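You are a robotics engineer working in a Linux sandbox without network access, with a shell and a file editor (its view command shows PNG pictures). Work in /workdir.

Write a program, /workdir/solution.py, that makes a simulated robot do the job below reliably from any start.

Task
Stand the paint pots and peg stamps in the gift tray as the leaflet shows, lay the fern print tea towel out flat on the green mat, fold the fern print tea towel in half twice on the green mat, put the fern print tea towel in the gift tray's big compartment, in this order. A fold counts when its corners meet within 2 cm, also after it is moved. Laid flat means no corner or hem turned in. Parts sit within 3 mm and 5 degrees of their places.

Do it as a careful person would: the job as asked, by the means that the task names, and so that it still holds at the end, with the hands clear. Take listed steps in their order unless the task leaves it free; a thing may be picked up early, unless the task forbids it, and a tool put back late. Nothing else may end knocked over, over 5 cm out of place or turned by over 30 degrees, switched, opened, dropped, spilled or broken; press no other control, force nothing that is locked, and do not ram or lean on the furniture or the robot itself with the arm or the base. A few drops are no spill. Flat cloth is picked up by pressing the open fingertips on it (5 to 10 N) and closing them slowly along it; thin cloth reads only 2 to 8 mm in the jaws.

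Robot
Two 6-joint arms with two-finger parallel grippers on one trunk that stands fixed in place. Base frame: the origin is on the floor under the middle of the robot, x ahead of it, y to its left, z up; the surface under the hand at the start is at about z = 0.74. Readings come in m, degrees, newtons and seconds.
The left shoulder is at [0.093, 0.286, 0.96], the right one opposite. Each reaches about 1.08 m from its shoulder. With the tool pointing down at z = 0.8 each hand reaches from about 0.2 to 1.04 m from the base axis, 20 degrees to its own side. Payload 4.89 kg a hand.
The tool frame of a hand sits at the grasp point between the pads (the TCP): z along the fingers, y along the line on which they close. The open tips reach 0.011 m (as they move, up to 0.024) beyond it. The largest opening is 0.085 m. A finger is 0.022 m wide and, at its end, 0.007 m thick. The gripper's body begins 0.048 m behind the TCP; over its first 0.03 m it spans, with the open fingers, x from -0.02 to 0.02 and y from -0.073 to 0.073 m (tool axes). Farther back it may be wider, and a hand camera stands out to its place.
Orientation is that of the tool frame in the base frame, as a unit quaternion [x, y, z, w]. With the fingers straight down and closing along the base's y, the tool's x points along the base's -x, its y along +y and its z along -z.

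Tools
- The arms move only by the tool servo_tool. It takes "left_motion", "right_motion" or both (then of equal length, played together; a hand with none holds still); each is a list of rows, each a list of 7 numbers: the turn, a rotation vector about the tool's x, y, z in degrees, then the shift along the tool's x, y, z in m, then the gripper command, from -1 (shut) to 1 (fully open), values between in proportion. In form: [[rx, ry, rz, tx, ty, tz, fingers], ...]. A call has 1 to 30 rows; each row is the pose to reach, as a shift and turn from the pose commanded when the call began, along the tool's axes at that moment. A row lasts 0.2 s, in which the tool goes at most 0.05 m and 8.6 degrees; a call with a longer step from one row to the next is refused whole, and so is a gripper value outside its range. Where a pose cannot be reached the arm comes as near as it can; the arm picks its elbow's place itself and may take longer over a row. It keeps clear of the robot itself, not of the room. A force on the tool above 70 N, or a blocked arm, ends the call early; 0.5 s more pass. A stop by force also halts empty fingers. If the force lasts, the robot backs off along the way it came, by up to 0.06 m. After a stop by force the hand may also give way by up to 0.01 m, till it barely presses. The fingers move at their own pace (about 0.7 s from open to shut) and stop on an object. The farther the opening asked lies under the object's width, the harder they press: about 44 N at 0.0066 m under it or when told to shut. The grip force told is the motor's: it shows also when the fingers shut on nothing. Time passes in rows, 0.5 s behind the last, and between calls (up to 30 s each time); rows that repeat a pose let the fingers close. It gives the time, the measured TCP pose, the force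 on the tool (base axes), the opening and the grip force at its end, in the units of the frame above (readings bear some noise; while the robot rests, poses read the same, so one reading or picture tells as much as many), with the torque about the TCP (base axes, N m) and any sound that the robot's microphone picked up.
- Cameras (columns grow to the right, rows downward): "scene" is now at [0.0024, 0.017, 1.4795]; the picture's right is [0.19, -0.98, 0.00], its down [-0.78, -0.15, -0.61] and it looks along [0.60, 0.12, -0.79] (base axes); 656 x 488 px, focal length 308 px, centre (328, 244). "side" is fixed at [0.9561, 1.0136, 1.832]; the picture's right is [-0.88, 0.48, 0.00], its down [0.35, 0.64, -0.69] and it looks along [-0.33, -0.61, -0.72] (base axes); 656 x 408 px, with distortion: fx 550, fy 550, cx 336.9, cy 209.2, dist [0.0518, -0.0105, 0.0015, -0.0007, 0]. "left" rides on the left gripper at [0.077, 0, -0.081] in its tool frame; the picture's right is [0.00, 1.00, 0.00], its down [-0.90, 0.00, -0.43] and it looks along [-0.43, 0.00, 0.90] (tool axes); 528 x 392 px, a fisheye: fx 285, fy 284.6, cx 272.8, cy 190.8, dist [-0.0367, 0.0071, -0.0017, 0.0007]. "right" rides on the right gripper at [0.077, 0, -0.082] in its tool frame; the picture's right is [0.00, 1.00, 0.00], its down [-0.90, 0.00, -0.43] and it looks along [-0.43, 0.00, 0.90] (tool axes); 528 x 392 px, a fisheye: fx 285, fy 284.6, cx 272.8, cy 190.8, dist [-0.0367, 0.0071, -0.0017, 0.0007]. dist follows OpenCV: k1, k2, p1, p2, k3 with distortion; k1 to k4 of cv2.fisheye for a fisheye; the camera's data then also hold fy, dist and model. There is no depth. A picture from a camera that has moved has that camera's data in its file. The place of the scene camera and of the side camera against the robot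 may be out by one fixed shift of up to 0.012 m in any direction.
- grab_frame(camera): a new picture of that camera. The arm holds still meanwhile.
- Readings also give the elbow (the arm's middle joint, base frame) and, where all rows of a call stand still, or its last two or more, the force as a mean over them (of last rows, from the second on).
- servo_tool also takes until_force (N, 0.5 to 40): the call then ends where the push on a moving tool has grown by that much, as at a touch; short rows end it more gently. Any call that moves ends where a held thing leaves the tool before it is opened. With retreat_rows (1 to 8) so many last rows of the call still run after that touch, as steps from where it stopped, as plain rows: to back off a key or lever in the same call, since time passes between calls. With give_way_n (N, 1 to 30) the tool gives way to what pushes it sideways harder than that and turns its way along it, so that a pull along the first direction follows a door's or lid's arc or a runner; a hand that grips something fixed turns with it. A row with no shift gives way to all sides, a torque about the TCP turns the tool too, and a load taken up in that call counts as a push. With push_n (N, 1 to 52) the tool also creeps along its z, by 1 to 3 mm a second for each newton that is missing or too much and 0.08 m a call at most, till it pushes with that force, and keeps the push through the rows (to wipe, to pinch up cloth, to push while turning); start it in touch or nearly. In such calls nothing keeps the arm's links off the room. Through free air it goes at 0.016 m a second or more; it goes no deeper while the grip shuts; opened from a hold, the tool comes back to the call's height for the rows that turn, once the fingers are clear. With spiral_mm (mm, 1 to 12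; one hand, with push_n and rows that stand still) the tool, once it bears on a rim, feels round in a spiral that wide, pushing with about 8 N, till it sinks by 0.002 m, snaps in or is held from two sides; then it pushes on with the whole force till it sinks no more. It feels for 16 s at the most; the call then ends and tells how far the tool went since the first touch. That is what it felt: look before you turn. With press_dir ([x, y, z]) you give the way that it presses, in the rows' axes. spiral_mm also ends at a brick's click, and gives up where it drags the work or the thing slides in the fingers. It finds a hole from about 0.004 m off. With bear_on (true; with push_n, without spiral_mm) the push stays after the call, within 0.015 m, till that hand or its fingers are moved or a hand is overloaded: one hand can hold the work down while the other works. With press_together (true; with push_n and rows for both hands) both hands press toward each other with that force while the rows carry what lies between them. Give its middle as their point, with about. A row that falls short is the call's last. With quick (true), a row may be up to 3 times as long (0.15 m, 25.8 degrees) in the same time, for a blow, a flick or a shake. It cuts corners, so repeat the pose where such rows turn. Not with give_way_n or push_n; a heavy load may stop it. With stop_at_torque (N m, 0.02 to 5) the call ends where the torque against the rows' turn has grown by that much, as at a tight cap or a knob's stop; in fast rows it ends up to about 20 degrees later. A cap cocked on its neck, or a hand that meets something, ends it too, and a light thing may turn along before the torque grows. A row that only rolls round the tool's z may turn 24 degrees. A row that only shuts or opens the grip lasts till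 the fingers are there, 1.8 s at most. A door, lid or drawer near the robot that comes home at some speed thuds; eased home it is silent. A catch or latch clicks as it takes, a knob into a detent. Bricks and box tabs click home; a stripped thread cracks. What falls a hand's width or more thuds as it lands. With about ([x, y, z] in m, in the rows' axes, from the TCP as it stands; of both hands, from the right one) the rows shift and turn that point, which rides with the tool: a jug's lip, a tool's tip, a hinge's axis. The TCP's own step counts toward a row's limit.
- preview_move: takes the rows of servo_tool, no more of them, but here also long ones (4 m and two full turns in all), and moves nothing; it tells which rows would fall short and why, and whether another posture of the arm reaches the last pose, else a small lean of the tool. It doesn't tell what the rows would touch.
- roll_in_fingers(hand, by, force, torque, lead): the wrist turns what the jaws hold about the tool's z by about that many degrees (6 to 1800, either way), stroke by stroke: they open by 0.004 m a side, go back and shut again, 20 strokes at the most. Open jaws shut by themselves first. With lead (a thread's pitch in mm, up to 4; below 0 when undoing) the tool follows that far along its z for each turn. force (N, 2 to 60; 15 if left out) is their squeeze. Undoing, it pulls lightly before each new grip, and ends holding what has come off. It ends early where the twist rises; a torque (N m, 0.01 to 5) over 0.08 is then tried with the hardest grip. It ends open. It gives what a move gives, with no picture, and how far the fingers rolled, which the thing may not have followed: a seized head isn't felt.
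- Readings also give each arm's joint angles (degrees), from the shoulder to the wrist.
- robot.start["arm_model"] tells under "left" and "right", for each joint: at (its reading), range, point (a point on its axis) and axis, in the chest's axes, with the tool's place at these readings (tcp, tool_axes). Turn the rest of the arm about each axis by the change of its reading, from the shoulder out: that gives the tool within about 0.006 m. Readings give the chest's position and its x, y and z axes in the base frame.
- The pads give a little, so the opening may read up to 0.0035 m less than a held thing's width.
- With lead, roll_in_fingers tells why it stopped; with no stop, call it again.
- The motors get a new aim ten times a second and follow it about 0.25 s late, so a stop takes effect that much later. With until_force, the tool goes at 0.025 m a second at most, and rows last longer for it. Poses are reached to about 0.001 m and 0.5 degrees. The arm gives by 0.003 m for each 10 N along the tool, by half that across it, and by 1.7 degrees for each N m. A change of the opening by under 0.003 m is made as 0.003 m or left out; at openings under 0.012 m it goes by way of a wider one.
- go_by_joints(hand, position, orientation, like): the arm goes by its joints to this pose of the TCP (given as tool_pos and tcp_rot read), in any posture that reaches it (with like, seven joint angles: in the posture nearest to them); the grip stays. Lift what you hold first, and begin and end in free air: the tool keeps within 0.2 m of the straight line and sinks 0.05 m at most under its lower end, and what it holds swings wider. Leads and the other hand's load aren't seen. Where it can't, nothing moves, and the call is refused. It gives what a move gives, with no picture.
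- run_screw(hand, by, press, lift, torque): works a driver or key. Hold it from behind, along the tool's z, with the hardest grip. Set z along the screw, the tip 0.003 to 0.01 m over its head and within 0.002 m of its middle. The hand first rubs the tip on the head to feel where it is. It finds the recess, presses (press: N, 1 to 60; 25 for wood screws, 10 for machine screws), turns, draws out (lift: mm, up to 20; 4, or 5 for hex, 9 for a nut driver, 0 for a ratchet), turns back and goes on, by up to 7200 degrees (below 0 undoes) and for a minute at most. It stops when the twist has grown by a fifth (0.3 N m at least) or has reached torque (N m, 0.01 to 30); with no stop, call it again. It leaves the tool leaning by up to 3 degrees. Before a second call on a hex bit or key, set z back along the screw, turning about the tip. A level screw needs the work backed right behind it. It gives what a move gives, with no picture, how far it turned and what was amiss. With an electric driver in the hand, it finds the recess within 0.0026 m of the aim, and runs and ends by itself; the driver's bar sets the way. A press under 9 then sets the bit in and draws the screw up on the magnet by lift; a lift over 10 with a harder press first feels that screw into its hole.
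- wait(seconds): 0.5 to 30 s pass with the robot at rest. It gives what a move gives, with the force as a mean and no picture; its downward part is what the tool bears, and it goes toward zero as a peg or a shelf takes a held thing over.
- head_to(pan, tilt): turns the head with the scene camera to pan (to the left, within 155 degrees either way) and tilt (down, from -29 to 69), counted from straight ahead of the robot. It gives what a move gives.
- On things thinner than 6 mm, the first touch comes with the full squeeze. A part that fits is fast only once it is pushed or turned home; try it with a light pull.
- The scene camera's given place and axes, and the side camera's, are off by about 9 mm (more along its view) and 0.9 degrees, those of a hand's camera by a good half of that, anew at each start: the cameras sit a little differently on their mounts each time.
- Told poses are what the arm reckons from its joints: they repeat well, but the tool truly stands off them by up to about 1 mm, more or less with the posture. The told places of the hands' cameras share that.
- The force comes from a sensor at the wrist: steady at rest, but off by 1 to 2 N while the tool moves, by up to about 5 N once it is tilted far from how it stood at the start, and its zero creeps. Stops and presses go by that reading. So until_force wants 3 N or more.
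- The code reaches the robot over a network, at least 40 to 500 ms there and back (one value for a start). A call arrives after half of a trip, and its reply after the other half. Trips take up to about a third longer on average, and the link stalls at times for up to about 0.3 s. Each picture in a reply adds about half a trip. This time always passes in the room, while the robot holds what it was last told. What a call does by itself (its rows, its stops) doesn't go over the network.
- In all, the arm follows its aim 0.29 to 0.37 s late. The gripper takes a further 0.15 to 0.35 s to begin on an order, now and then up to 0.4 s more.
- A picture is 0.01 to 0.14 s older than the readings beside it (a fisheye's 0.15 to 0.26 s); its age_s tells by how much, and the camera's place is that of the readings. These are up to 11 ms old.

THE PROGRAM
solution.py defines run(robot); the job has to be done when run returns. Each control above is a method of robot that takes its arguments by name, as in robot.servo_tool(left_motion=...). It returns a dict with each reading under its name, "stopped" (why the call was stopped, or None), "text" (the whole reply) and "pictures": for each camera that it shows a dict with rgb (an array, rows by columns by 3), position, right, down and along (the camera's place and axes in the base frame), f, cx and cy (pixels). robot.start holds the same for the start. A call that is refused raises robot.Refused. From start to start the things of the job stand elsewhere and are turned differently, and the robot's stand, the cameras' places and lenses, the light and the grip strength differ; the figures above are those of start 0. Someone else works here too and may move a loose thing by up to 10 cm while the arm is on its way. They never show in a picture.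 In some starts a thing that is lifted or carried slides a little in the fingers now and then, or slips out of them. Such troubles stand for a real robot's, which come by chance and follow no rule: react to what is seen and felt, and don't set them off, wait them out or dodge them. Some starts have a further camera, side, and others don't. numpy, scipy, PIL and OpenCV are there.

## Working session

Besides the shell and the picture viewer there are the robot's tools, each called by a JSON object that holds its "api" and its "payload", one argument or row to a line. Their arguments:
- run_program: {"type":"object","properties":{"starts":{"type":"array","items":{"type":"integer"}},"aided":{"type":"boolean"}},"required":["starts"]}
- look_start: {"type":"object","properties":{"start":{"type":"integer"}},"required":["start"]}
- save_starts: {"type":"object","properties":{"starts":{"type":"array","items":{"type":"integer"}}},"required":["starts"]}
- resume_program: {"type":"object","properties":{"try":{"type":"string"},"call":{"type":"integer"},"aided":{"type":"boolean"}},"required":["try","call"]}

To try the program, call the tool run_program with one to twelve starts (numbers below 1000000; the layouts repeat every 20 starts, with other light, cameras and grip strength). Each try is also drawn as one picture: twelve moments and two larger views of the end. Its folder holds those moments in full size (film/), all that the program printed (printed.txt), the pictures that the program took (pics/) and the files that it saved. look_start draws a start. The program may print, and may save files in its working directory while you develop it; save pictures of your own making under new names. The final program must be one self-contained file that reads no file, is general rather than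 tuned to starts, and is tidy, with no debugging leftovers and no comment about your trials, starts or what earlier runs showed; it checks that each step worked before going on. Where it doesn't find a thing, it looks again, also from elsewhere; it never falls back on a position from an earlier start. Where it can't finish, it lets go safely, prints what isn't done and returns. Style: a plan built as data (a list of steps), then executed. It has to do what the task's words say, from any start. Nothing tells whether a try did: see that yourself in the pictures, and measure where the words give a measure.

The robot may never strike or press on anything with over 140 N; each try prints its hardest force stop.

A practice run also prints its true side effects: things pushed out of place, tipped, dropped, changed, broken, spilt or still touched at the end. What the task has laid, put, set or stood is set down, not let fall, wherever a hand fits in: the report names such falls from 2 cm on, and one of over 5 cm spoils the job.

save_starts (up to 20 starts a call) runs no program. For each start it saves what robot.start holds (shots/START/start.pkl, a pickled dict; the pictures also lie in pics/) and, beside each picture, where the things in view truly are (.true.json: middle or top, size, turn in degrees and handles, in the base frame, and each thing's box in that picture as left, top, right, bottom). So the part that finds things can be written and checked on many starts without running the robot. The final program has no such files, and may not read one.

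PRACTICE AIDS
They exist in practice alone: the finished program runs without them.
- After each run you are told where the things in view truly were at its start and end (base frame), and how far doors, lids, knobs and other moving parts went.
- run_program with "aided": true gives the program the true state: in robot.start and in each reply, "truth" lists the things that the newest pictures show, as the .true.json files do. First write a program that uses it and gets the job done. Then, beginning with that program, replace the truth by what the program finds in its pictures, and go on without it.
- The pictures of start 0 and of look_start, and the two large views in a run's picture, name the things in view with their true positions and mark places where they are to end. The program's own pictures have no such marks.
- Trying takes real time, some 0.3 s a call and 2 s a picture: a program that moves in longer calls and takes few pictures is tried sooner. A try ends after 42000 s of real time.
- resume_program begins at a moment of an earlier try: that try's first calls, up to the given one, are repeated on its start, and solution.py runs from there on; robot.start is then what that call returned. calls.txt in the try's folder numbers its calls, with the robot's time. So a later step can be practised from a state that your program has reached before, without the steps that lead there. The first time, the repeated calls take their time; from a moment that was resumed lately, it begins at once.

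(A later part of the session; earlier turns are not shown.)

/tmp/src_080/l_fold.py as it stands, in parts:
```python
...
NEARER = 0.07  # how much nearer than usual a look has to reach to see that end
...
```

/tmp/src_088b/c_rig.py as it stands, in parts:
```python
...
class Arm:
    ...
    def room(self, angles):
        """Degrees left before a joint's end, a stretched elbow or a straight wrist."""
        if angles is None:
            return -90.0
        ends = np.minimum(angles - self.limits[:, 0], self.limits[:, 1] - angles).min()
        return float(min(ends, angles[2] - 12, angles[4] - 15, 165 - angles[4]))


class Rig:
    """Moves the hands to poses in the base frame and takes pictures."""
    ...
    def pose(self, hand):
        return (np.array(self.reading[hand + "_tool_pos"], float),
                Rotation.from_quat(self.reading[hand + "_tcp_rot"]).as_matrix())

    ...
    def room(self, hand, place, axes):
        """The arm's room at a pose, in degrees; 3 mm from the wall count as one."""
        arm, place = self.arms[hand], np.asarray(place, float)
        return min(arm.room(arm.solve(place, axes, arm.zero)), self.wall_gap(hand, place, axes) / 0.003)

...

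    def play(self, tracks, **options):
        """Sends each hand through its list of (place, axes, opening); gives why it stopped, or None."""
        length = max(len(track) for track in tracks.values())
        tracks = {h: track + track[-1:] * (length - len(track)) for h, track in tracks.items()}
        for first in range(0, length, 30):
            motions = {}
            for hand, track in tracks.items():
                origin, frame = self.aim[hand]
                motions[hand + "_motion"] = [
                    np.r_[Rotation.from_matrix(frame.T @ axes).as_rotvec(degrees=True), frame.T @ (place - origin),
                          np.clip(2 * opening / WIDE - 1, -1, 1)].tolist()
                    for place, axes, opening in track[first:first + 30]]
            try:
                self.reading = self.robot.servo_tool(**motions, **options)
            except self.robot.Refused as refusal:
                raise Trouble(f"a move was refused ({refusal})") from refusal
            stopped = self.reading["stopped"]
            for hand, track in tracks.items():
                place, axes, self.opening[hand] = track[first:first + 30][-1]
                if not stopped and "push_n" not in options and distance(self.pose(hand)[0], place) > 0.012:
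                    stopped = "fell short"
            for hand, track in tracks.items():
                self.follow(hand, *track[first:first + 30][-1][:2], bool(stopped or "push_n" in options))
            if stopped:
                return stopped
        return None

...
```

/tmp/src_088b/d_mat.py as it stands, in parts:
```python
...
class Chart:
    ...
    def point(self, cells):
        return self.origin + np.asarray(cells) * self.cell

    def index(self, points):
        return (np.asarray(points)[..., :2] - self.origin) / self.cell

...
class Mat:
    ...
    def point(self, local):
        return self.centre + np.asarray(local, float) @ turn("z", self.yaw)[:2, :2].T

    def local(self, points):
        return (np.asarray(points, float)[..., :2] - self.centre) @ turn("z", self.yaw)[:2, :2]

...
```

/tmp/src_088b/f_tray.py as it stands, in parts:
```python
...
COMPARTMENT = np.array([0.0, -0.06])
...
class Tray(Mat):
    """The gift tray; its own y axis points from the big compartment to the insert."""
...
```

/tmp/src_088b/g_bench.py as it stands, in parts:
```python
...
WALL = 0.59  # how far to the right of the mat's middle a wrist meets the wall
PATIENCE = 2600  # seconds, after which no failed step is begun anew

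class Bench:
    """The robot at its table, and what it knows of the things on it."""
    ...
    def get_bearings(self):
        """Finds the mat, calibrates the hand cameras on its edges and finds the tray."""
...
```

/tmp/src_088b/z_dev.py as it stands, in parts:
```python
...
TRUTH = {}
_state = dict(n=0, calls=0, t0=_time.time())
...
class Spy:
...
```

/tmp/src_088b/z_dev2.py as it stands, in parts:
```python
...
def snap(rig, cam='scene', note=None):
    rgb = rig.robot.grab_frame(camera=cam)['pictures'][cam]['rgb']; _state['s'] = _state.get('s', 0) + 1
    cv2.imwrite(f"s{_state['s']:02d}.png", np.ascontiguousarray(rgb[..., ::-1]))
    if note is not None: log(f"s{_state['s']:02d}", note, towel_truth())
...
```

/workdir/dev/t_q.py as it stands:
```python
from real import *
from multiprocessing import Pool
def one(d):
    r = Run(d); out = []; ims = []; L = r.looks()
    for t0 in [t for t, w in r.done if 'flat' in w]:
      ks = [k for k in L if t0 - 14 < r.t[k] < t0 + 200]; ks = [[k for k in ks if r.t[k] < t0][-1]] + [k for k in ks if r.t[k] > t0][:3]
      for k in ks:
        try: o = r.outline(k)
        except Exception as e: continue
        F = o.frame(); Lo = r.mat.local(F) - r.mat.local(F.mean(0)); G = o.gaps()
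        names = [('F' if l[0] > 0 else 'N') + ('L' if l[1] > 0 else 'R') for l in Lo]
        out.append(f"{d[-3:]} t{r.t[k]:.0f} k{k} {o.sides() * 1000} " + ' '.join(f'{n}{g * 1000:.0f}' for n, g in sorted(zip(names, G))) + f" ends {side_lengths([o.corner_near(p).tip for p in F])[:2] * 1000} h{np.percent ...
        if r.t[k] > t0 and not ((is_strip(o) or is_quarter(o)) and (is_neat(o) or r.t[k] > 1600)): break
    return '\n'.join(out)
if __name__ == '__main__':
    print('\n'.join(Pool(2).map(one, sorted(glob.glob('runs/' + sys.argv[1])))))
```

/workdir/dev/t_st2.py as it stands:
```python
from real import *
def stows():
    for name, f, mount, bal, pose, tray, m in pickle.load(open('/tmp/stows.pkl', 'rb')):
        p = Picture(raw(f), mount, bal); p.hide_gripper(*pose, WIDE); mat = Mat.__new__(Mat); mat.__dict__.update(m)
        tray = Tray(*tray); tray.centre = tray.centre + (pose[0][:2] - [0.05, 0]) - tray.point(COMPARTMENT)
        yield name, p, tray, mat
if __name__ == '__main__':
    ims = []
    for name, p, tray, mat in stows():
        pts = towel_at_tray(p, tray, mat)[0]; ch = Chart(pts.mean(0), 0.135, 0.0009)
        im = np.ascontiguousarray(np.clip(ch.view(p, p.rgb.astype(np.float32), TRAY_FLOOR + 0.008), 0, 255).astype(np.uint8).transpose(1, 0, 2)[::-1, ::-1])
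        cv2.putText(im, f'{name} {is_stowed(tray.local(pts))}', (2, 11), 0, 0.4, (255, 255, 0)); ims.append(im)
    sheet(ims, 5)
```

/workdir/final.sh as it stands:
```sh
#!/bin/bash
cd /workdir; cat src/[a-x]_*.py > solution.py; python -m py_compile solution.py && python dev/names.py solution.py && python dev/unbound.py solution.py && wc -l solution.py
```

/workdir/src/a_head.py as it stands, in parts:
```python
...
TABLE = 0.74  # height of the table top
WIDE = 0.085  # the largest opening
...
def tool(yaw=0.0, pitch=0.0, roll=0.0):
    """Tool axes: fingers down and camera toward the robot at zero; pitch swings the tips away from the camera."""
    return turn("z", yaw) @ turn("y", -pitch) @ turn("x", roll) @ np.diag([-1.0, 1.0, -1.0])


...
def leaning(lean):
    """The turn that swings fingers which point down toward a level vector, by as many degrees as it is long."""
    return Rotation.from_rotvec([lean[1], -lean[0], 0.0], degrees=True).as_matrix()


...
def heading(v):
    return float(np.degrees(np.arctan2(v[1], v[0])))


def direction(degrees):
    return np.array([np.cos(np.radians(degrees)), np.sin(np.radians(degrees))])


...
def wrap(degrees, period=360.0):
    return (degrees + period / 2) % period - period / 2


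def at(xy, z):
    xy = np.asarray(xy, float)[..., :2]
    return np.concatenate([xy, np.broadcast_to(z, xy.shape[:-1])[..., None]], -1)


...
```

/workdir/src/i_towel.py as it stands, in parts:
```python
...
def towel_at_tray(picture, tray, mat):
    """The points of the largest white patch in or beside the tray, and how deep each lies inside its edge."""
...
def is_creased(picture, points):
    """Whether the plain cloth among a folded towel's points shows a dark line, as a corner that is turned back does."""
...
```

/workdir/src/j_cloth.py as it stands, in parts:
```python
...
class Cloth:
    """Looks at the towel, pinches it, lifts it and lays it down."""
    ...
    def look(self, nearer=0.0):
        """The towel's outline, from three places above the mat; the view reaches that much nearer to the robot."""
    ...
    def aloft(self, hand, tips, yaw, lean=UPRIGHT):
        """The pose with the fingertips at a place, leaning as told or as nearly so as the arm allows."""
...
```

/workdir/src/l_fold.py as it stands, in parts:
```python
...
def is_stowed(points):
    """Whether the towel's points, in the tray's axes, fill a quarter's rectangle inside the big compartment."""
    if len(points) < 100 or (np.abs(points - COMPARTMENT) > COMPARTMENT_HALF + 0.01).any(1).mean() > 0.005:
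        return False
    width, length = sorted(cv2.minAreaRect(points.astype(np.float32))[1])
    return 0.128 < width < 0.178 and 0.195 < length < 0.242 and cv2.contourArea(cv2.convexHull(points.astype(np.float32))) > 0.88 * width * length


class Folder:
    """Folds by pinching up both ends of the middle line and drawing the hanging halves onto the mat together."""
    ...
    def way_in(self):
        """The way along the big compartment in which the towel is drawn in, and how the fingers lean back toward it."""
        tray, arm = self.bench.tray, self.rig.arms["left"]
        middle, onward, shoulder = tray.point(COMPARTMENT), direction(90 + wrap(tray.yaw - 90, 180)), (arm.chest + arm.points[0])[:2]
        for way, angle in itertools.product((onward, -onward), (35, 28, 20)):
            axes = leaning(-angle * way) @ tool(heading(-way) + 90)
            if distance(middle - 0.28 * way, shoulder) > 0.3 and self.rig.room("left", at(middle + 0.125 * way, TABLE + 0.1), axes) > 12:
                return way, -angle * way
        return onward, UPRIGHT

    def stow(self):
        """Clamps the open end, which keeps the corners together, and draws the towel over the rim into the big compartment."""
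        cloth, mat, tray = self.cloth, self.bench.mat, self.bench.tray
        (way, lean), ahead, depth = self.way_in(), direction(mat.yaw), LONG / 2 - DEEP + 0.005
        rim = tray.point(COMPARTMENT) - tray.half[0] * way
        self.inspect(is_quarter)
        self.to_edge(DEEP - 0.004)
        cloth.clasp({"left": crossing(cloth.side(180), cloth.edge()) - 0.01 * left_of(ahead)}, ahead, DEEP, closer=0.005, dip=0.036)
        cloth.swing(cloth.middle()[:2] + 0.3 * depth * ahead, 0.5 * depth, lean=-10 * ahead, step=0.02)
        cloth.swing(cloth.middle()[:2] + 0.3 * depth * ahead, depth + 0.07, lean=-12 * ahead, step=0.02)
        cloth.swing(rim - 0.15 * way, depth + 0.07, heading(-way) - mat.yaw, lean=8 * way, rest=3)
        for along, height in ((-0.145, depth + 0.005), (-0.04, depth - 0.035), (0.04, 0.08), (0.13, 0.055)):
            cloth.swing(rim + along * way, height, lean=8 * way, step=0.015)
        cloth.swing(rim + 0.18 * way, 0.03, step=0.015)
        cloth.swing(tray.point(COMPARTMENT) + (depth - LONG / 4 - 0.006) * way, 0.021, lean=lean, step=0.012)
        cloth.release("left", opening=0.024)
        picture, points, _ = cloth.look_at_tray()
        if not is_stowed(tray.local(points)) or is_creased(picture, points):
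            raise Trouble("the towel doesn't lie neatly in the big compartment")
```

{"api": "run_program", "payload": {
  "starts": [13,3,11],
  "aided": true
}}

```text
start 13: the program crashed; ended at 99 s after 90 calls; force stops 0; side effects: none; picture: runs/090_start13/film.png
truly, at the start (base frame, m): gift tray middle [0.581, 0.391, 0.754], turned -178.0 degrees; teal fabric paint pot middle [0.615, -0.35, 0.771], turned -90.0 degrees; yellow fabric paint pot middle [0.467, -0.427, 0.771], turned -171.0 degrees; pink fabric paint pot middle [0.409, -0.327, 0.758], turned 93.0 degrees; blue fabric paint pot middle [0.634, -0.424, 0.771], turned -102.0 degrees; green peg stamp middle [0.553, -0.43, 0.771], turned 90.0 degrees; red peg stamp middle [0.68, -0.35, 0.771], turned 130.0 degrees; black peg stamp middle [0.553, -0.35, 0.771], turned 170.0 degrees; fern print tea towel middle [0.616, -0.076, 0.76], its own corners [[0.723, -0.03, 0.748], [0.658, -0.119, 0.741], [0.546, -0.162, 0.741], [0.553, 0.059, 0.741]], 24% lying open; green mat top [0.575, -0.03, 0.74], turned -90.0 degrees; gift tray's big compartment top [0.579, 0.451, 0.745], turned -178.0 degrees; small parts board middle [0.585, -0.39, 0.744], turned -90.0 degrees; gift set leaflet middle [0.9, -0.067, 0.873], turned -95.0 degrees
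truly, at the end (base frame, m): gift tray middle [0.581, 0.391, 0.754], turned -178.0 degrees; teal fabric paint pot middle [0.615, -0.35, 0.771], turned -90.0 degrees; yellow fabric paint pot middle [0.467, -0.427, 0.771], turned -171.0 degrees; pink fabric paint pot middle [0.409, -0.327, 0.758], turned 93.0 degrees; blue fabric paint pot middle [0.634, -0.424, 0.771], turned -102.0 degrees; green peg stamp middle [0.553, -0.43, 0.771], turned 90.0 degrees; red peg stamp middle [0.68, -0.35, 0.771], turned 130.0 degrees; black peg stamp middle [0.553, -0.35, 0.771], turned 170.0 degrees; fern print tea towel middle [0.568, 0.076, 0.765], its own corners [[0.568, 0.101, 0.741], [0.593, 0.064, 0.746], [0.528, 0.076, 0.756], [0.535, 0.157, 0.741]], 15% lying open; green mat top [0.575, -0.03, 0.74], turned -90.0 degrees; gift tray's big compartment top [0.579, 0.451, 0.745], turned -178.0 degrees; small parts board middle [0.585, -0.39, 0.744], turned -90.0 degrees; gift set leaflet middle [0.9, -0.067, 0.873], turned -95.0 degrees
['stopped', 'text', 'every row is in reach', 'truth', 'pictures'] every row is in reach
0.3  [] [] [] [] []
['stopped', 'text', 'left hand would fall short', 'truth', 'pictures'] left hand would fall short: row 2 (row 2: the arm would meet the robot's body; short by 0.045 m and 0.0 degrees; no clear posture reaches the last pose from here; it does with the tool turned by [-1.0, 15.0, 0.0] degrees about the base axes)
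0.38  ['0.045 m'] [] [] [] []
0.44  ['0.03 m'] ['0.063 m'] [] [] []
0.5  ['0.006 m'] [] [] [] []
0.56  [] [] [] [] []
0.62  [] [] [] [] []
in tray 53.6 T [[630, 510, 746], [585, 424, 746], [536, 468, 746], [518, 477, 748]] open 0.17 top 0.817 sides [97, 66, 20, 117]
fetched 98.0 0.15462367982056846 T [[568, 101, 741], [593, 64, 746], [528, 76, 756], [535, 157, 741]] open 0.15 top 0.813 sides [45, 67, 83, 65]
Traceback (most recent call last):
  File "solution.py", line 2471, in run
    raise RuntimeError('experiment over')
RuntimeError: experiment over

start 3: the program crashed; ended at 108 s after 60 calls; force stops 0; side effects: none; picture: runs/090_start3/film.png
truly, at the start (base frame, m): gift tray middle [0.825, 0.397, 0.754], turned 77.0 degrees; teal fabric paint pot middle [0.816, -0.381, 0.771], turned 148.0 degrees; yellow fabric paint pot middle [0.669, -0.448, 0.771], turned -160.0 degrees; pink fabric paint pot middle [0.606, -0.352, 0.758], turned -85.0 degrees; blue fabric paint pot middle [0.883, -0.424, 0.771], turned -89.0 degrees; green peg stamp middle [0.818, -0.463, 0.771], turned -152.0 degrees; red peg stamp middle [0.882, -0.344, 0.771], turned 131.0 degrees; black peg stamp middle [0.748, -0.386, 0.771], turned -92.0 degrees; fern print tea towel middle [0.816, -0.076, 0.76], its own corners [[0.923, -0.03, 0.748], [0.858, -0.119, 0.741], [0.746, -0.162, 0.741], [0.753, 0.059, 0.741]], 24% lying open; green mat top [0.775, -0.03, 0.74], turned -90.0 degrees; gift tray's big compartment top [0.884, 0.383, 0.745], turned 77.0 degrees
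truly, at the end (base frame, m): gift tray middle [0.825, 0.397, 0.754], turned 77.0 degrees; teal fabric paint pot middle [0.816, -0.381, 0.771], turned 148.0 degrees; yellow fabric paint pot middle [0.669, -0.448, 0.771], turned -160.0 degrees; pink fabric paint pot middle [0.606, -0.352, 0.758], turned -85.0 degrees; blue fabric paint pot middle [0.883, -0.424, 0.771], turned -89.0 degrees; green peg stamp middle [0.818, -0.463, 0.771], turned -152.0 degrees; red peg stamp middle [0.882, -0.344, 0.771], turned 131.0 degrees; black peg stamp middle [0.748, -0.386, 0.771], turned -92.0 degrees; fern print tea towel middle [0.831, 0.073, 0.766], its own corners [[0.794, 0.124, 0.746], [0.839, 0.024, 0.741], [0.808, 0.063, 0.753], [0.777, 0.044, 0.757]], 14% lying open; green mat top [0.775, -0.03, 0.74], turned -90.0 degrees; gift tray's big compartment top [0.884, 0.383, 0.745], turned 77.0 degrees; small parts board middle [0.787, -0.385, 0.744], turned -89.0 degrees
in tray 59.8 T [[977, 410, 746], [933, 370, 746], [806, 369, 746], [819, 418, 746]] open 0.16 top 0.822 sides [59, 127, 51, 158]
fetched 106.5 0.1408328718616787 T [[794, 124, 746], [839, 24, 741], [808, 63, 753], [777, 44, 757]] open 0.14 top 0.813 sides [110, 51, 37, 83]
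Traceback (most recent call last):
  File "solution.py", line 2471, in run
    raise RuntimeError('experiment over')
RuntimeError: experiment over

start 11: the program crashed; ended at 104 s after 60 calls; force stops 0; side effects: none; picture: runs/090_start11/film.png
truly, at the start (base frame, m): gift tray middle [0.735, 0.531, 0.754], turned -90.0 degrees; teal fabric paint pot middle [0.824, -0.255, 0.771], turned -98.0 degrees; yellow fabric paint pot middle [0.672, -0.213, 0.771], turned -126.0 degrees; pink fabric paint pot middle [0.56, -0.255, 0.758], turned -85.0 degrees; blue fabric paint pot middle [0.707, -0.297, 0.771], turned 85.0 degrees; green peg stamp middle [0.761, -0.305, 0.771], turned 65.0 degrees; red peg stamp middle [0.829, -0.349, 0.771], turned -16.0 degrees; black peg stamp middle [0.735, -0.358, 0.771], turned -67.0 degrees; fern print tea towel middle [0.766, 0.024, 0.76], its own corners [[0.873, 0.07, 0.748], [0.808, -0.019, 0.741], [0.696, -0.062, 0.741], [0.703, 0.159, 0.741]], 24% lying open; green mat top [0.725, 0.07, 0.74], turned -90.0 degrees; gift tray's big compartment top [0.675, 0.531, 0.745], turned -90.0 degrees; small parts board middle [0.735, -0.29, 0.744], turned -90.0 degrees
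truly, at the end (base frame, m): gift tray middle [0.735, 0.531, 0.754], turned -90.0 degrees; teal fabric paint pot middle [0.824, -0.255, 0.771], turned -98.0 degrees; yellow fabric paint pot middle [0.672, -0.213, 0.771], turned -126.0 degrees; pink fabric paint pot middle [0.56, -0.255, 0.758], turned -85.0 degrees; blue fabric paint pot middle [0.707, -0.297, 0.771], turned 85.0 degrees; green peg stamp middle [0.761, -0.305, 0.771], turned 65.0 degrees; red peg stamp middle [0.829, -0.349, 0.771], turned -16.0 degrees; black peg stamp middle [0.735, -0.358, 0.771], turned -67.0 degrees; fern print tea towel middle [0.727, 0.165, 0.766], its own corners [[0.766, 0.168, 0.741], [0.751, 0.133, 0.741], [0.641, 0.187, 0.741], [0.781, 0.222, 0.741]], 20% lying open; green mat top [0.725, 0.07, 0.74], turned -90.0 degrees; gift tray's big compartment top [0.675, 0.531, 0.745], turned -90.0 degrees; small parts board middle [0.735, -0.29, 0.744], turned -90.0 degrees; gift set leaflet middle [1.062, 0.087, 0.873], turned -87.0 degrees
in tray 55.6 T [[662, 599, 746], [679, 535, 746], [597, 510, 746], [601, 552, 746]] open 0.16 top 0.825 sides [66, 86, 42, 77]
fetched 103.1 0.19930453963089212 T [[766, 168, 741], [751, 133, 741], [641, 187, 741], [781, 222, 741]] open 0.2 top 0.834 sides [38, 123, 144, 56]
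Traceback (most recent call last):
  File "solution.py", line 2471, in run
    raise RuntimeError('experiment over')
RuntimeError: experiment over
```

```bash
cd /workdir; python - <<'EOF'
p='src/c_rig.py'; s=open(p).read()
old='''            motions = {}
            for hand, track in tracks.items():
                origin, frame = self.aim[hand]
                motions[hand + "_motion"] = [
                    np.r_[Rotation.from_matrix(frame.T @ axes).as_rotvec(degrees=True), frame.T @ (place - origin),
                          np.clip(2 * opening / WIDE - 1, -1, 1)].tolist()
                    for place, axes, opening in track[first:first + 30]]
'''
new='''            motions = {hand + "_motion": self.rows(hand, track[first:first + 30]) for hand, track in tracks.items()}
'''
assert old in s; s=s.replace(old,new)
old='''    def play(self, tracks, **options):'''
new='''    def rows(self, hand, track):
        """A list of (place, axes, opening) as turns and shifts from the commanded pose."""
        origin, frame = self.aim[hand]
        return [np.r_[Rotation.from_matrix(frame.T @ axes).as_rotvec(degrees=True), frame.T @ (place - origin),
                      np.clip(2 * opening / WIDE - 1, -1, 1)].tolist() for place, axes, opening in track]

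    def meets_body(self, hand, place, axes):
        """Whether the arm would meet the robot's own body on its way to a pose."""
        with contextlib.suppress(self.robot.Refused):
            return "robot's body" in self.robot.preview_move(**{hand + "_motion": self.rows(hand, [(place, axes, 0.0)])})["text"]
        return False

    def play(self, tracks, **options):'''
s=s.replace(old,new); open(p,'w').write(s)
p='src/l_fold.py'; s=open(p).read()
a=s.index('        tray, arm = self.bench.tray'); b=s.index('    def stow(self)')
s=s[:a]+'''        middle, onward = self.bench.tray.point(COMPARTMENT), direction(90 + wrap(self.bench.tray.yaw - 90, 180))

        def run_up(way):
            return self.cloth.aloft("left", at(middle - 0.29 * way, TABLE + 0.2), heading(-way) + 90, 8 * way)

        ways = [way for way in (onward, -onward) if not self.rig.meets_body("left", *run_up(way))] or [onward]
        for way, angle in itertools.product(ways, (35, 28, 20)):
            axes = leaning(-angle * way) @ tool(heading(-way) + 90)
            if self.rig.room("left", at(middle + 0.125 * way, TABLE + 0.1), axes) > 12:
                return way, -angle * way
        return ways[0], -12 * ways[0]

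'''+s[b:]
open(p,'w').write(s)
EOF
cat > exp/s3.py <<'EOF'
_state['cap'] = 40
def run(robot):
    bench = Bench(Spy(robot)); cloth = Cloth(bench); bench.get_bearings(); rig, mat = bench.rig, bench.mat
    snap(rig, 'scene'); t = TRUTH['gift tray']; f = Folder(cloth); cloth.look(NEARER)
    _mb = Rig.meets_body
    def mb(*a): r = _mb(*a); print(int(r), end=' '); return r
    Rig.meets_body = mb
    for dy in (0, -0.05, 0.05):
        bench.tray = Tray(np.array(t['centre'][:2]) + [0, dy], t['yaw']); way, lean = f.way_in(); print(dy, round(heading(way)), round(np.linalg.norm(lean)), end=' | ')
    raise RuntimeError('over')
EOF
./build.sh exp/s3.py
```

```text
ATTR? outline min 574
2469 solution.py
```

{"api": "run_program", "payload": {
  "starts": [13,15,9,0],
  "aided": true
}}

```text
start 13: the program crashed; ended at 26 s after 26 calls; force stops 0; side effects: none; picture: runs/091_start13/film.png
truly, at the start (base frame, m): gift tray middle [0.581, 0.391, 0.754], turned -178.0 degrees; teal fabric paint pot middle [0.615, -0.35, 0.771], turned -90.0 degrees; yellow fabric paint pot middle [0.467, -0.427, 0.771], turned -171.0 degrees; pink fabric paint pot middle [0.409, -0.327, 0.758], turned 93.0 degrees; blue fabric paint pot middle [0.634, -0.424, 0.771], turned -102.0 degrees; green peg stamp middle [0.553, -0.43, 0.771], turned 90.0 degrees; red peg stamp middle [0.68, -0.35, 0.771], turned 130.0 degrees; black peg stamp middle [0.553, -0.35, 0.771], turned 170.0 degrees; fern print tea towel middle [0.616, -0.076, 0.76], its own corners [[0.723, -0.03, 0.748], [0.658, -0.119, 0.741], [0.546, -0.162, 0.741], [0.553, 0.059, 0.741]], 24% lying open; green mat top [0.575, -0.03, 0.74], turned -90.0 degrees; gift tray's big compartment top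 [0.579, 0.451, 0.745], turned -178.0 degrees; small parts board middle [0.585, -0.39, 0.744], turned -90.0 degrees; gift set leaflet middle [0.9, -0.067, 0.873], turned -95.0 degrees
truly, at the end (base frame, m): gift tray middle [0.581, 0.391, 0.754], turned -178.0 degrees; teal fabric paint pot middle [0.615, -0.35, 0.771], turned -90.0 degrees; yellow fabric paint pot middle [0.467, -0.427, 0.771], turned -171.0 degrees; pink fabric paint pot middle [0.409, -0.327, 0.758], turned 93.0 degrees; blue fabric paint pot middle [0.634, -0.424, 0.771], turned -102.0 degrees; green peg stamp middle [0.553, -0.43, 0.771], turned 90.0 degrees; red peg stamp middle [0.68, -0.35, 0.771], turned 130.0 degrees; black peg stamp middle [0.553, -0.35, 0.771], turned 170.0 degrees; fern print tea towel middle [0.616, -0.076, 0.76], its own corners [[0.723, -0.03, 0.748], [0.658, -0.119, 0.741], [0.546, -0.162, 0.741], [0.553, 0.059, 0.741]], 24% lying open; green mat top [0.575, -0.03, 0.74], turned -90.0 degrees; gift tray's big compartment top [0.579, 0.451, 0.745], turned -178.0 degrees; small parts board middle [0.585, -0.39, 0.744], turned -90.0 degrees; gift set leaflet middle [0.9, -0.067, 0.873], turned -95.0 degrees
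1 0 0 -178 20 | 0 0 -0.05 2 35 | 0 0 0.05 2 35 | Traceback (most recent call last):
  File "<frozen runpy>", line 203, in _run_module_as_main
  File "<frozen runpy>", line 88, in _run_code
  File "solution.py", line 2469, in run
    raise RuntimeError('over')
RuntimeError: over

start 15: the program crashed; ended at 29 s after 26 calls; force stops 0; side effects: none; picture: runs/091_start15/film.png
truly, at the start (base frame, m): gift tray middle [0.541, 0.496, 0.754], turned -178.0 degrees; teal fabric paint pot middle [0.617, -0.233, 0.771], turned -92.0 degrees; yellow fabric paint pot middle [0.475, -0.291, 0.771], turned 63.0 degrees; pink fabric paint pot middle [0.475, -0.391, 0.758], turned -179.0 degrees; blue fabric paint pot middle [0.651, -0.35, 0.771], turned 94.0 degrees; green peg stamp middle [0.555, -0.329, 0.771], turned 77.0 degrees; red peg stamp middle [0.682, -0.234, 0.771], turned 128.0 degrees; black peg stamp middle [0.558, -0.245, 0.771], turned 150.0 degrees; fern print tea towel middle [0.616, 0.024, 0.76], its own corners [[0.723, 0.07, 0.748], [0.658, -0.019, 0.741], [0.546, -0.062, 0.741], [0.553, 0.159, 0.741]], 24% lying open; green mat top [0.575, 0.07, 0.74], turned -90.0 degrees; gift tray's big compartment top [0.539, 0.556, 0.745], turned -178.0 degrees; small parts board middle [0.586, -0.272, 0.744], turned -92.0 degrees
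truly, at the end (base frame, m): gift tray middle [0.541, 0.496, 0.754], turned -178.0 degrees; teal fabric paint pot middle [0.617, -0.233, 0.771], turned -92.0 degrees; yellow fabric paint pot middle [0.475, -0.291, 0.771], turned 63.0 degrees; pink fabric paint pot middle [0.475, -0.391, 0.758], turned -179.0 degrees; blue fabric paint pot middle [0.651, -0.35, 0.771], turned 94.0 degrees; green peg stamp middle [0.555, -0.329, 0.771], turned 77.0 degrees; red peg stamp middle [0.682, -0.234, 0.771], turned 128.0 degrees; black peg stamp middle [0.558, -0.245, 0.771], turned 150.0 degrees; fern print tea towel middle [0.616, 0.024, 0.76], its own corners [[0.723, 0.07, 0.748], [0.658, -0.019, 0.741], [0.546, -0.062, 0.741], [0.553, 0.159, 0.741]], 24% lying open; green mat top [0.575, 0.07, 0.74], turned -90.0 degrees; gift tray's big compartment top [0.539, 0.556, 0.745], turned -178.0 degrees; small parts board middle [0.586, -0.272, 0.744], turned -92.0 degrees; gift set leaflet middle [0.938, 0.167, 0.873], turned -77.0 degrees
0 0 0 2 35 | 1 0 -0.05 -178 12 | 0 0 0.05 2 35 | Traceback (most recent call last):
  File "<frozen runpy>", line 203, in _run_module_as_main
  File "<frozen runpy>", line 88, in _run_code
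  File "solution.py", line 2469, in run
    raise RuntimeError('over')
RuntimeError: over

start 9: the program crashed; ended at 26 s after 26 calls; force stops 0; side effects: none; picture: runs/091_start9/film.png
truly, at the start (base frame, m): gift tray middle [0.792, 0.438, 0.754], turned -167.0 degrees; teal fabric paint pot middle [0.762, -0.37, 0.771], turned -98.0 degrees; yellow fabric paint pot middle [0.628, -0.432, 0.771], turned -98.0 degrees; pink fabric paint pot middle [0.652, -0.273, 0.758], turned 174.0 degrees; blue fabric paint pot middle [0.816, -0.458, 0.771], turned -98.0 degrees; green peg stamp middle [0.742, -0.459, 0.771], turned 49.0 degrees; red peg stamp middle [0.827, -0.378, 0.771], turned 122.0 degrees; black peg stamp middle [0.701, -0.361, 0.771], turned 162.0 degrees; fern print tea towel middle [0.766, -0.076, 0.76], its own corners [[0.873, -0.03, 0.748], [0.808, -0.119, 0.741], [0.696, -0.162, 0.741], [0.703, 0.059, 0.741]], 24% lying open; green mat top [0.725, -0.03, 0.74], turned -90.0 degrees; gift tray's big compartment top [0.779, 0.497, 0.745], turned -167.0 degrees
truly, at the end (base frame, m): gift tray middle [0.792, 0.438, 0.754], turned -167.0 degrees; teal fabric paint pot middle [0.762, -0.37, 0.771], turned -98.0 degrees; yellow fabric paint pot middle [0.628, -0.432, 0.771], turned -98.0 degrees; pink fabric paint pot middle [0.652, -0.273, 0.758], turned 174.0 degrees; blue fabric paint pot middle [0.816, -0.458, 0.771], turned -98.0 degrees; green peg stamp middle [0.742, -0.459, 0.771], turned 49.0 degrees; red peg stamp middle [0.827, -0.378, 0.771], turned 122.0 degrees; black peg stamp middle [0.701, -0.361, 0.771], turned 162.0 degrees; fern print tea towel middle [0.766, -0.076, 0.76], its own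 corners [[0.873, -0.03, 0.748], [0.808, -0.119, 0.741], [0.696, -0.162, 0.741], [0.703, 0.059, 0.741]], 24% lying open; green mat top [0.725, -0.03, 0.74], turned -90.0 degrees; gift tray's big compartment top [0.779, 0.497, 0.745], turned -167.0 degrees; small parts board middle [0.727, -0.405, 0.744], turned -98.0 degrees; gift set leaflet middle [1.039, -0.097, 0.873], turned -90.0 degrees
0 0 0 -167 35 | 0 0 -0.05 -167 35 | 0 0 0.05 -167 35 | Traceback (most recent call last):
  File "<frozen runpy>", line 203, in _run_module_as_main
  File "<frozen runpy>", line 88, in _run_code
  File "solution.py", line 2469, in run
    raise RuntimeError('over')
RuntimeError: over

start 0: the program crashed; ended at 31 s after 26 calls; force stops 0; side effects: none; picture: runs/091_start0/film.png
truly, at the start (base frame, m): gift tray middle [0.612, 0.49, 0.754], turned -98.0 degrees; teal fabric paint pot middle [0.612, -0.24, 0.771], turned -87.0 degrees; yellow fabric paint pot middle [0.47, -0.307, 0.771], turned 51.0 degrees; pink fabric paint pot middle [0.711, -0.329, 0.771], turned -5.0 degrees; blue fabric paint pot middle [0.679, -0.273, 0.771], turned -115.0 degrees; green peg stamp middle [0.555, -0.323, 0.771], turned 93.0 degrees; red peg stamp middle [0.611, -0.309, 0.771], turned 152.0 degrees; black peg stamp middle [0.55, -0.244, 0.771], turned 173.0 degrees; fern print tea towel middle [0.574, -0.001, 0.761], its own corners [[0.685, 0.059, 0.75], [0.612, -0.033, 0.741], [0.479, -0.048, 0.741], [0.48, 0.116, 0.744]], 24% lying open; green mat top [0.575, 0.07, 0.74], turned -90.0 degrees; gift tray's big compartment top [0.552, 0.498, 0.745], turned -98.0 degrees; small parts board middle [0.584, -0.282, 0.744], turned -87.0 degrees; gift set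 leaflet middle [0.902, 0.068, 0.873], turned -89.0 degrees
truly, at the end (base frame, m): gift tray middle [0.612, 0.49, 0.754], turned -98.0 degrees; teal fabric paint pot middle [0.612, -0.24, 0.771], turned -87.0 degrees; yellow fabric paint pot middle [0.47, -0.307, 0.771], turned 51.0 degrees; pink fabric paint pot middle [0.711, -0.329, 0.771], turned -5.0 degrees; blue fabric paint pot middle [0.679, -0.273, 0.771], turned -115.0 degrees; green peg stamp middle [0.555, -0.323, 0.771], turned 93.0 degrees; red peg stamp middle [0.611, -0.309, 0.771], turned 152.0 degrees; black peg stamp middle [0.55, -0.244, 0.771], turned 173.0 degrees; fern print tea towel middle [0.574, -0.001, 0.761], its own corners [[0.685, 0.059, 0.75], [0.612, -0.033, 0.741], [0.479, -0.048, 0.741], [0.48, 0.116, 0.744]], 24% lying open; green mat top [0.575, 0.07, 0.74], turned -90.0 degrees; gift tray's big compartment top [0.552, 0.498, 0.745], turned -98.0 degrees; small parts board middle [0.584, -0.282, 0.744], turned -87.0 degrees; gift set leaflet middle [0.902, 0.068, 0.873], turned -89.0 degrees
0 0 0 82 35 | 0 0 -0.05 82 35 | 0 0 0.05 82 35 | Traceback (most recent call last):
  File "<frozen runpy>", line 203, in _run_module_as_main
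  File "<frozen runpy>", line 88, in _run_code
  File "solution.py", line 2469, in run
    raise RuntimeError('over')
RuntimeError: over
```

```bash
cd /workdir; sed -i 's/^PATIENCE = 2600/PATIENCE = 3000/' src/g_bench.py; ./final.sh; cp -r src /tmp/src_092; (for n in 180 182 185 199; do python dev/t_q.py "088_start$n" > /tmp/q_$n.txt & done; wait); cat /tmp/q_180.txt /tmp/q_182.txt /tmp/q_185.txt /tmp/q_199.txt | cut -c1-110; cat > dev/t_st4.py <<'EOF'
from t_st2 import *
for name, p, tray, mat in stows():
    pts = towel_at_tray(p, tray, mat)[0]; tray.centre = tray.centre + pts.mean(0) - tray.point(COMPARTMENT); pts = towel_at_tray(p, tray, mat)[0]
    print(name[-3:], int(is_stowed(tray.local(pts))), int(is_creased(p, pts)), np.array(sorted(cv2.minAreaRect(pts.astype(np.float32))[1])) * 1000, end=' | ')
EOF
python dev/t_st4.py
```

```text
ATTR? outline min 574
2303 solution.py
180 t689 k89 [295. 299. 435. 438.] FL5 FR3 NL2 NR4 ends [296. 299.] h6 n
180 t752 k94 [134. 149. 432. 439.] FL4 FR1 NL4 NR0 ends [133. 150.] h12 S
180 t1037 k132 [296. 296. 436. 438.] FL3 FR4 NL4 NR2 ends [297. 300.] h4 n
180 t1098 k137 [136. 151. 423. 446.] FL3 FR4 NL3 NR5 ends [124. 153.] h12 S
180 t1868 k219 [293. 296. 436. 438.] FL2 FR3 NL3 NR3 ends [296. 299.] h5 n
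180 t1931 k224 [139. 148. 433. 440.] FL1 FR5 NL7 NR0 ends [134. 148.] h13 Sn
180 t1974 k229 [142. 154. 212. 223.] FL2 FR11 NL9 NR1 ends [139. 154.] h20 Qn
180 t2012 k234 [142. 147. 214. 221.] FL6 FR5 NL8 NR6 ends [139. 142.] h12 Qn
182 t688 k77 [296. 296. 436. 436.] FL2 FR4 NL1 NR2 ends [301. 301.] h5 n
182 t752 k82 [145. 149. 433. 437.] FL4 FR1 NL1 NR2 ends [148. 149.] h13 Sn
182 t802 k87 [152. 153. 218. 219.] FL2 FR1 NL5 NR4 ends [152. 154.] h12 Qn
182 t850 k95 [150. 153. 214. 216.] FL4 FR4 NL3 NR4 ends [152. 155.] h14 Qn
185 t753 k86 [295. 295. 435. 438.] FL4 FR5 NL2 NR3 ends [300. 300.] h5 n
185 t819 k91 [134. 136. 431. 443.] FL2 FR1 NL3 NR7 ends [133. 140.] h11 Sn
185 t870 k96 [135. 137. 215. 220.] FL2 FR3 NL4 NR4 ends [137. 137.] h15 Qn
185 t914 k102 [134. 136. 215. 216.] FL5 FR3 NL1 NR3 ends [135. 139.] h16 Qn
199 t1011 k98 [292. 293. 435. 438.] FL4 FR4 NL4 NR1 ends [294. 298.] h8 n
199 t1087 k103 [140. 142. 429. 443.] FL3 FR4 NL3 NR4 ends [127. 133.] h18 Sn
199 t1097 k106 [139. 142. 429. 443.] FL3 FR3 NL2 NR1 ends [135. 137.] h15 Sn
199 t1106 k109 [140. 141. 369. 377.] FL2 FR3 NL4 NR2 ends [136. 138.] h16 n
199 t2169 k228 [289. 296. 436. 437.] FL2 FR1 NL4 NR4 ends [289. 299.] h13 n
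199 t2242 k233 [148. 150. 434. 436.] FL6 FR4 NL6 NR4 ends [144. 148.] h11 Sn
199 t2252 k236 [148. 150. 431. 436.] FL4 FR1 NL6 NR3 ends [149. 149.] h13 Sn
199 t2261 k239 [148. 150. 379. 382.] FL6 FR3 NL3 NR3 ends [149. 150.] h11 n
120 1 1 [154. 223.] | 121 1 0 [154. 222.] | 123 1 0 [154. 222.] | 127 1 0 [138. 220.] | 129 1 0 [152. 222.] | 130 1 0 [155. 224.] | 132 1 0 [156. 221.] | 135 1 0 [152. 227.] | 136 1 0 [154. 223.] | 138 1 0 [155. 222.] | 180 1 0 [147. 222.] | 182 1 0 [155. 219.] | 183 1 0 [148. 221.] | 185 1 0 [138. 221.] | 186 1 0 [156. 221.] | 188 1 0 [141. 222.] | 191 1 1 [151. 220.] | 194 1 0 [145. 220.] | 195 1 0 [155. 223.] | 197 1 0 [153. 225.] | 
```

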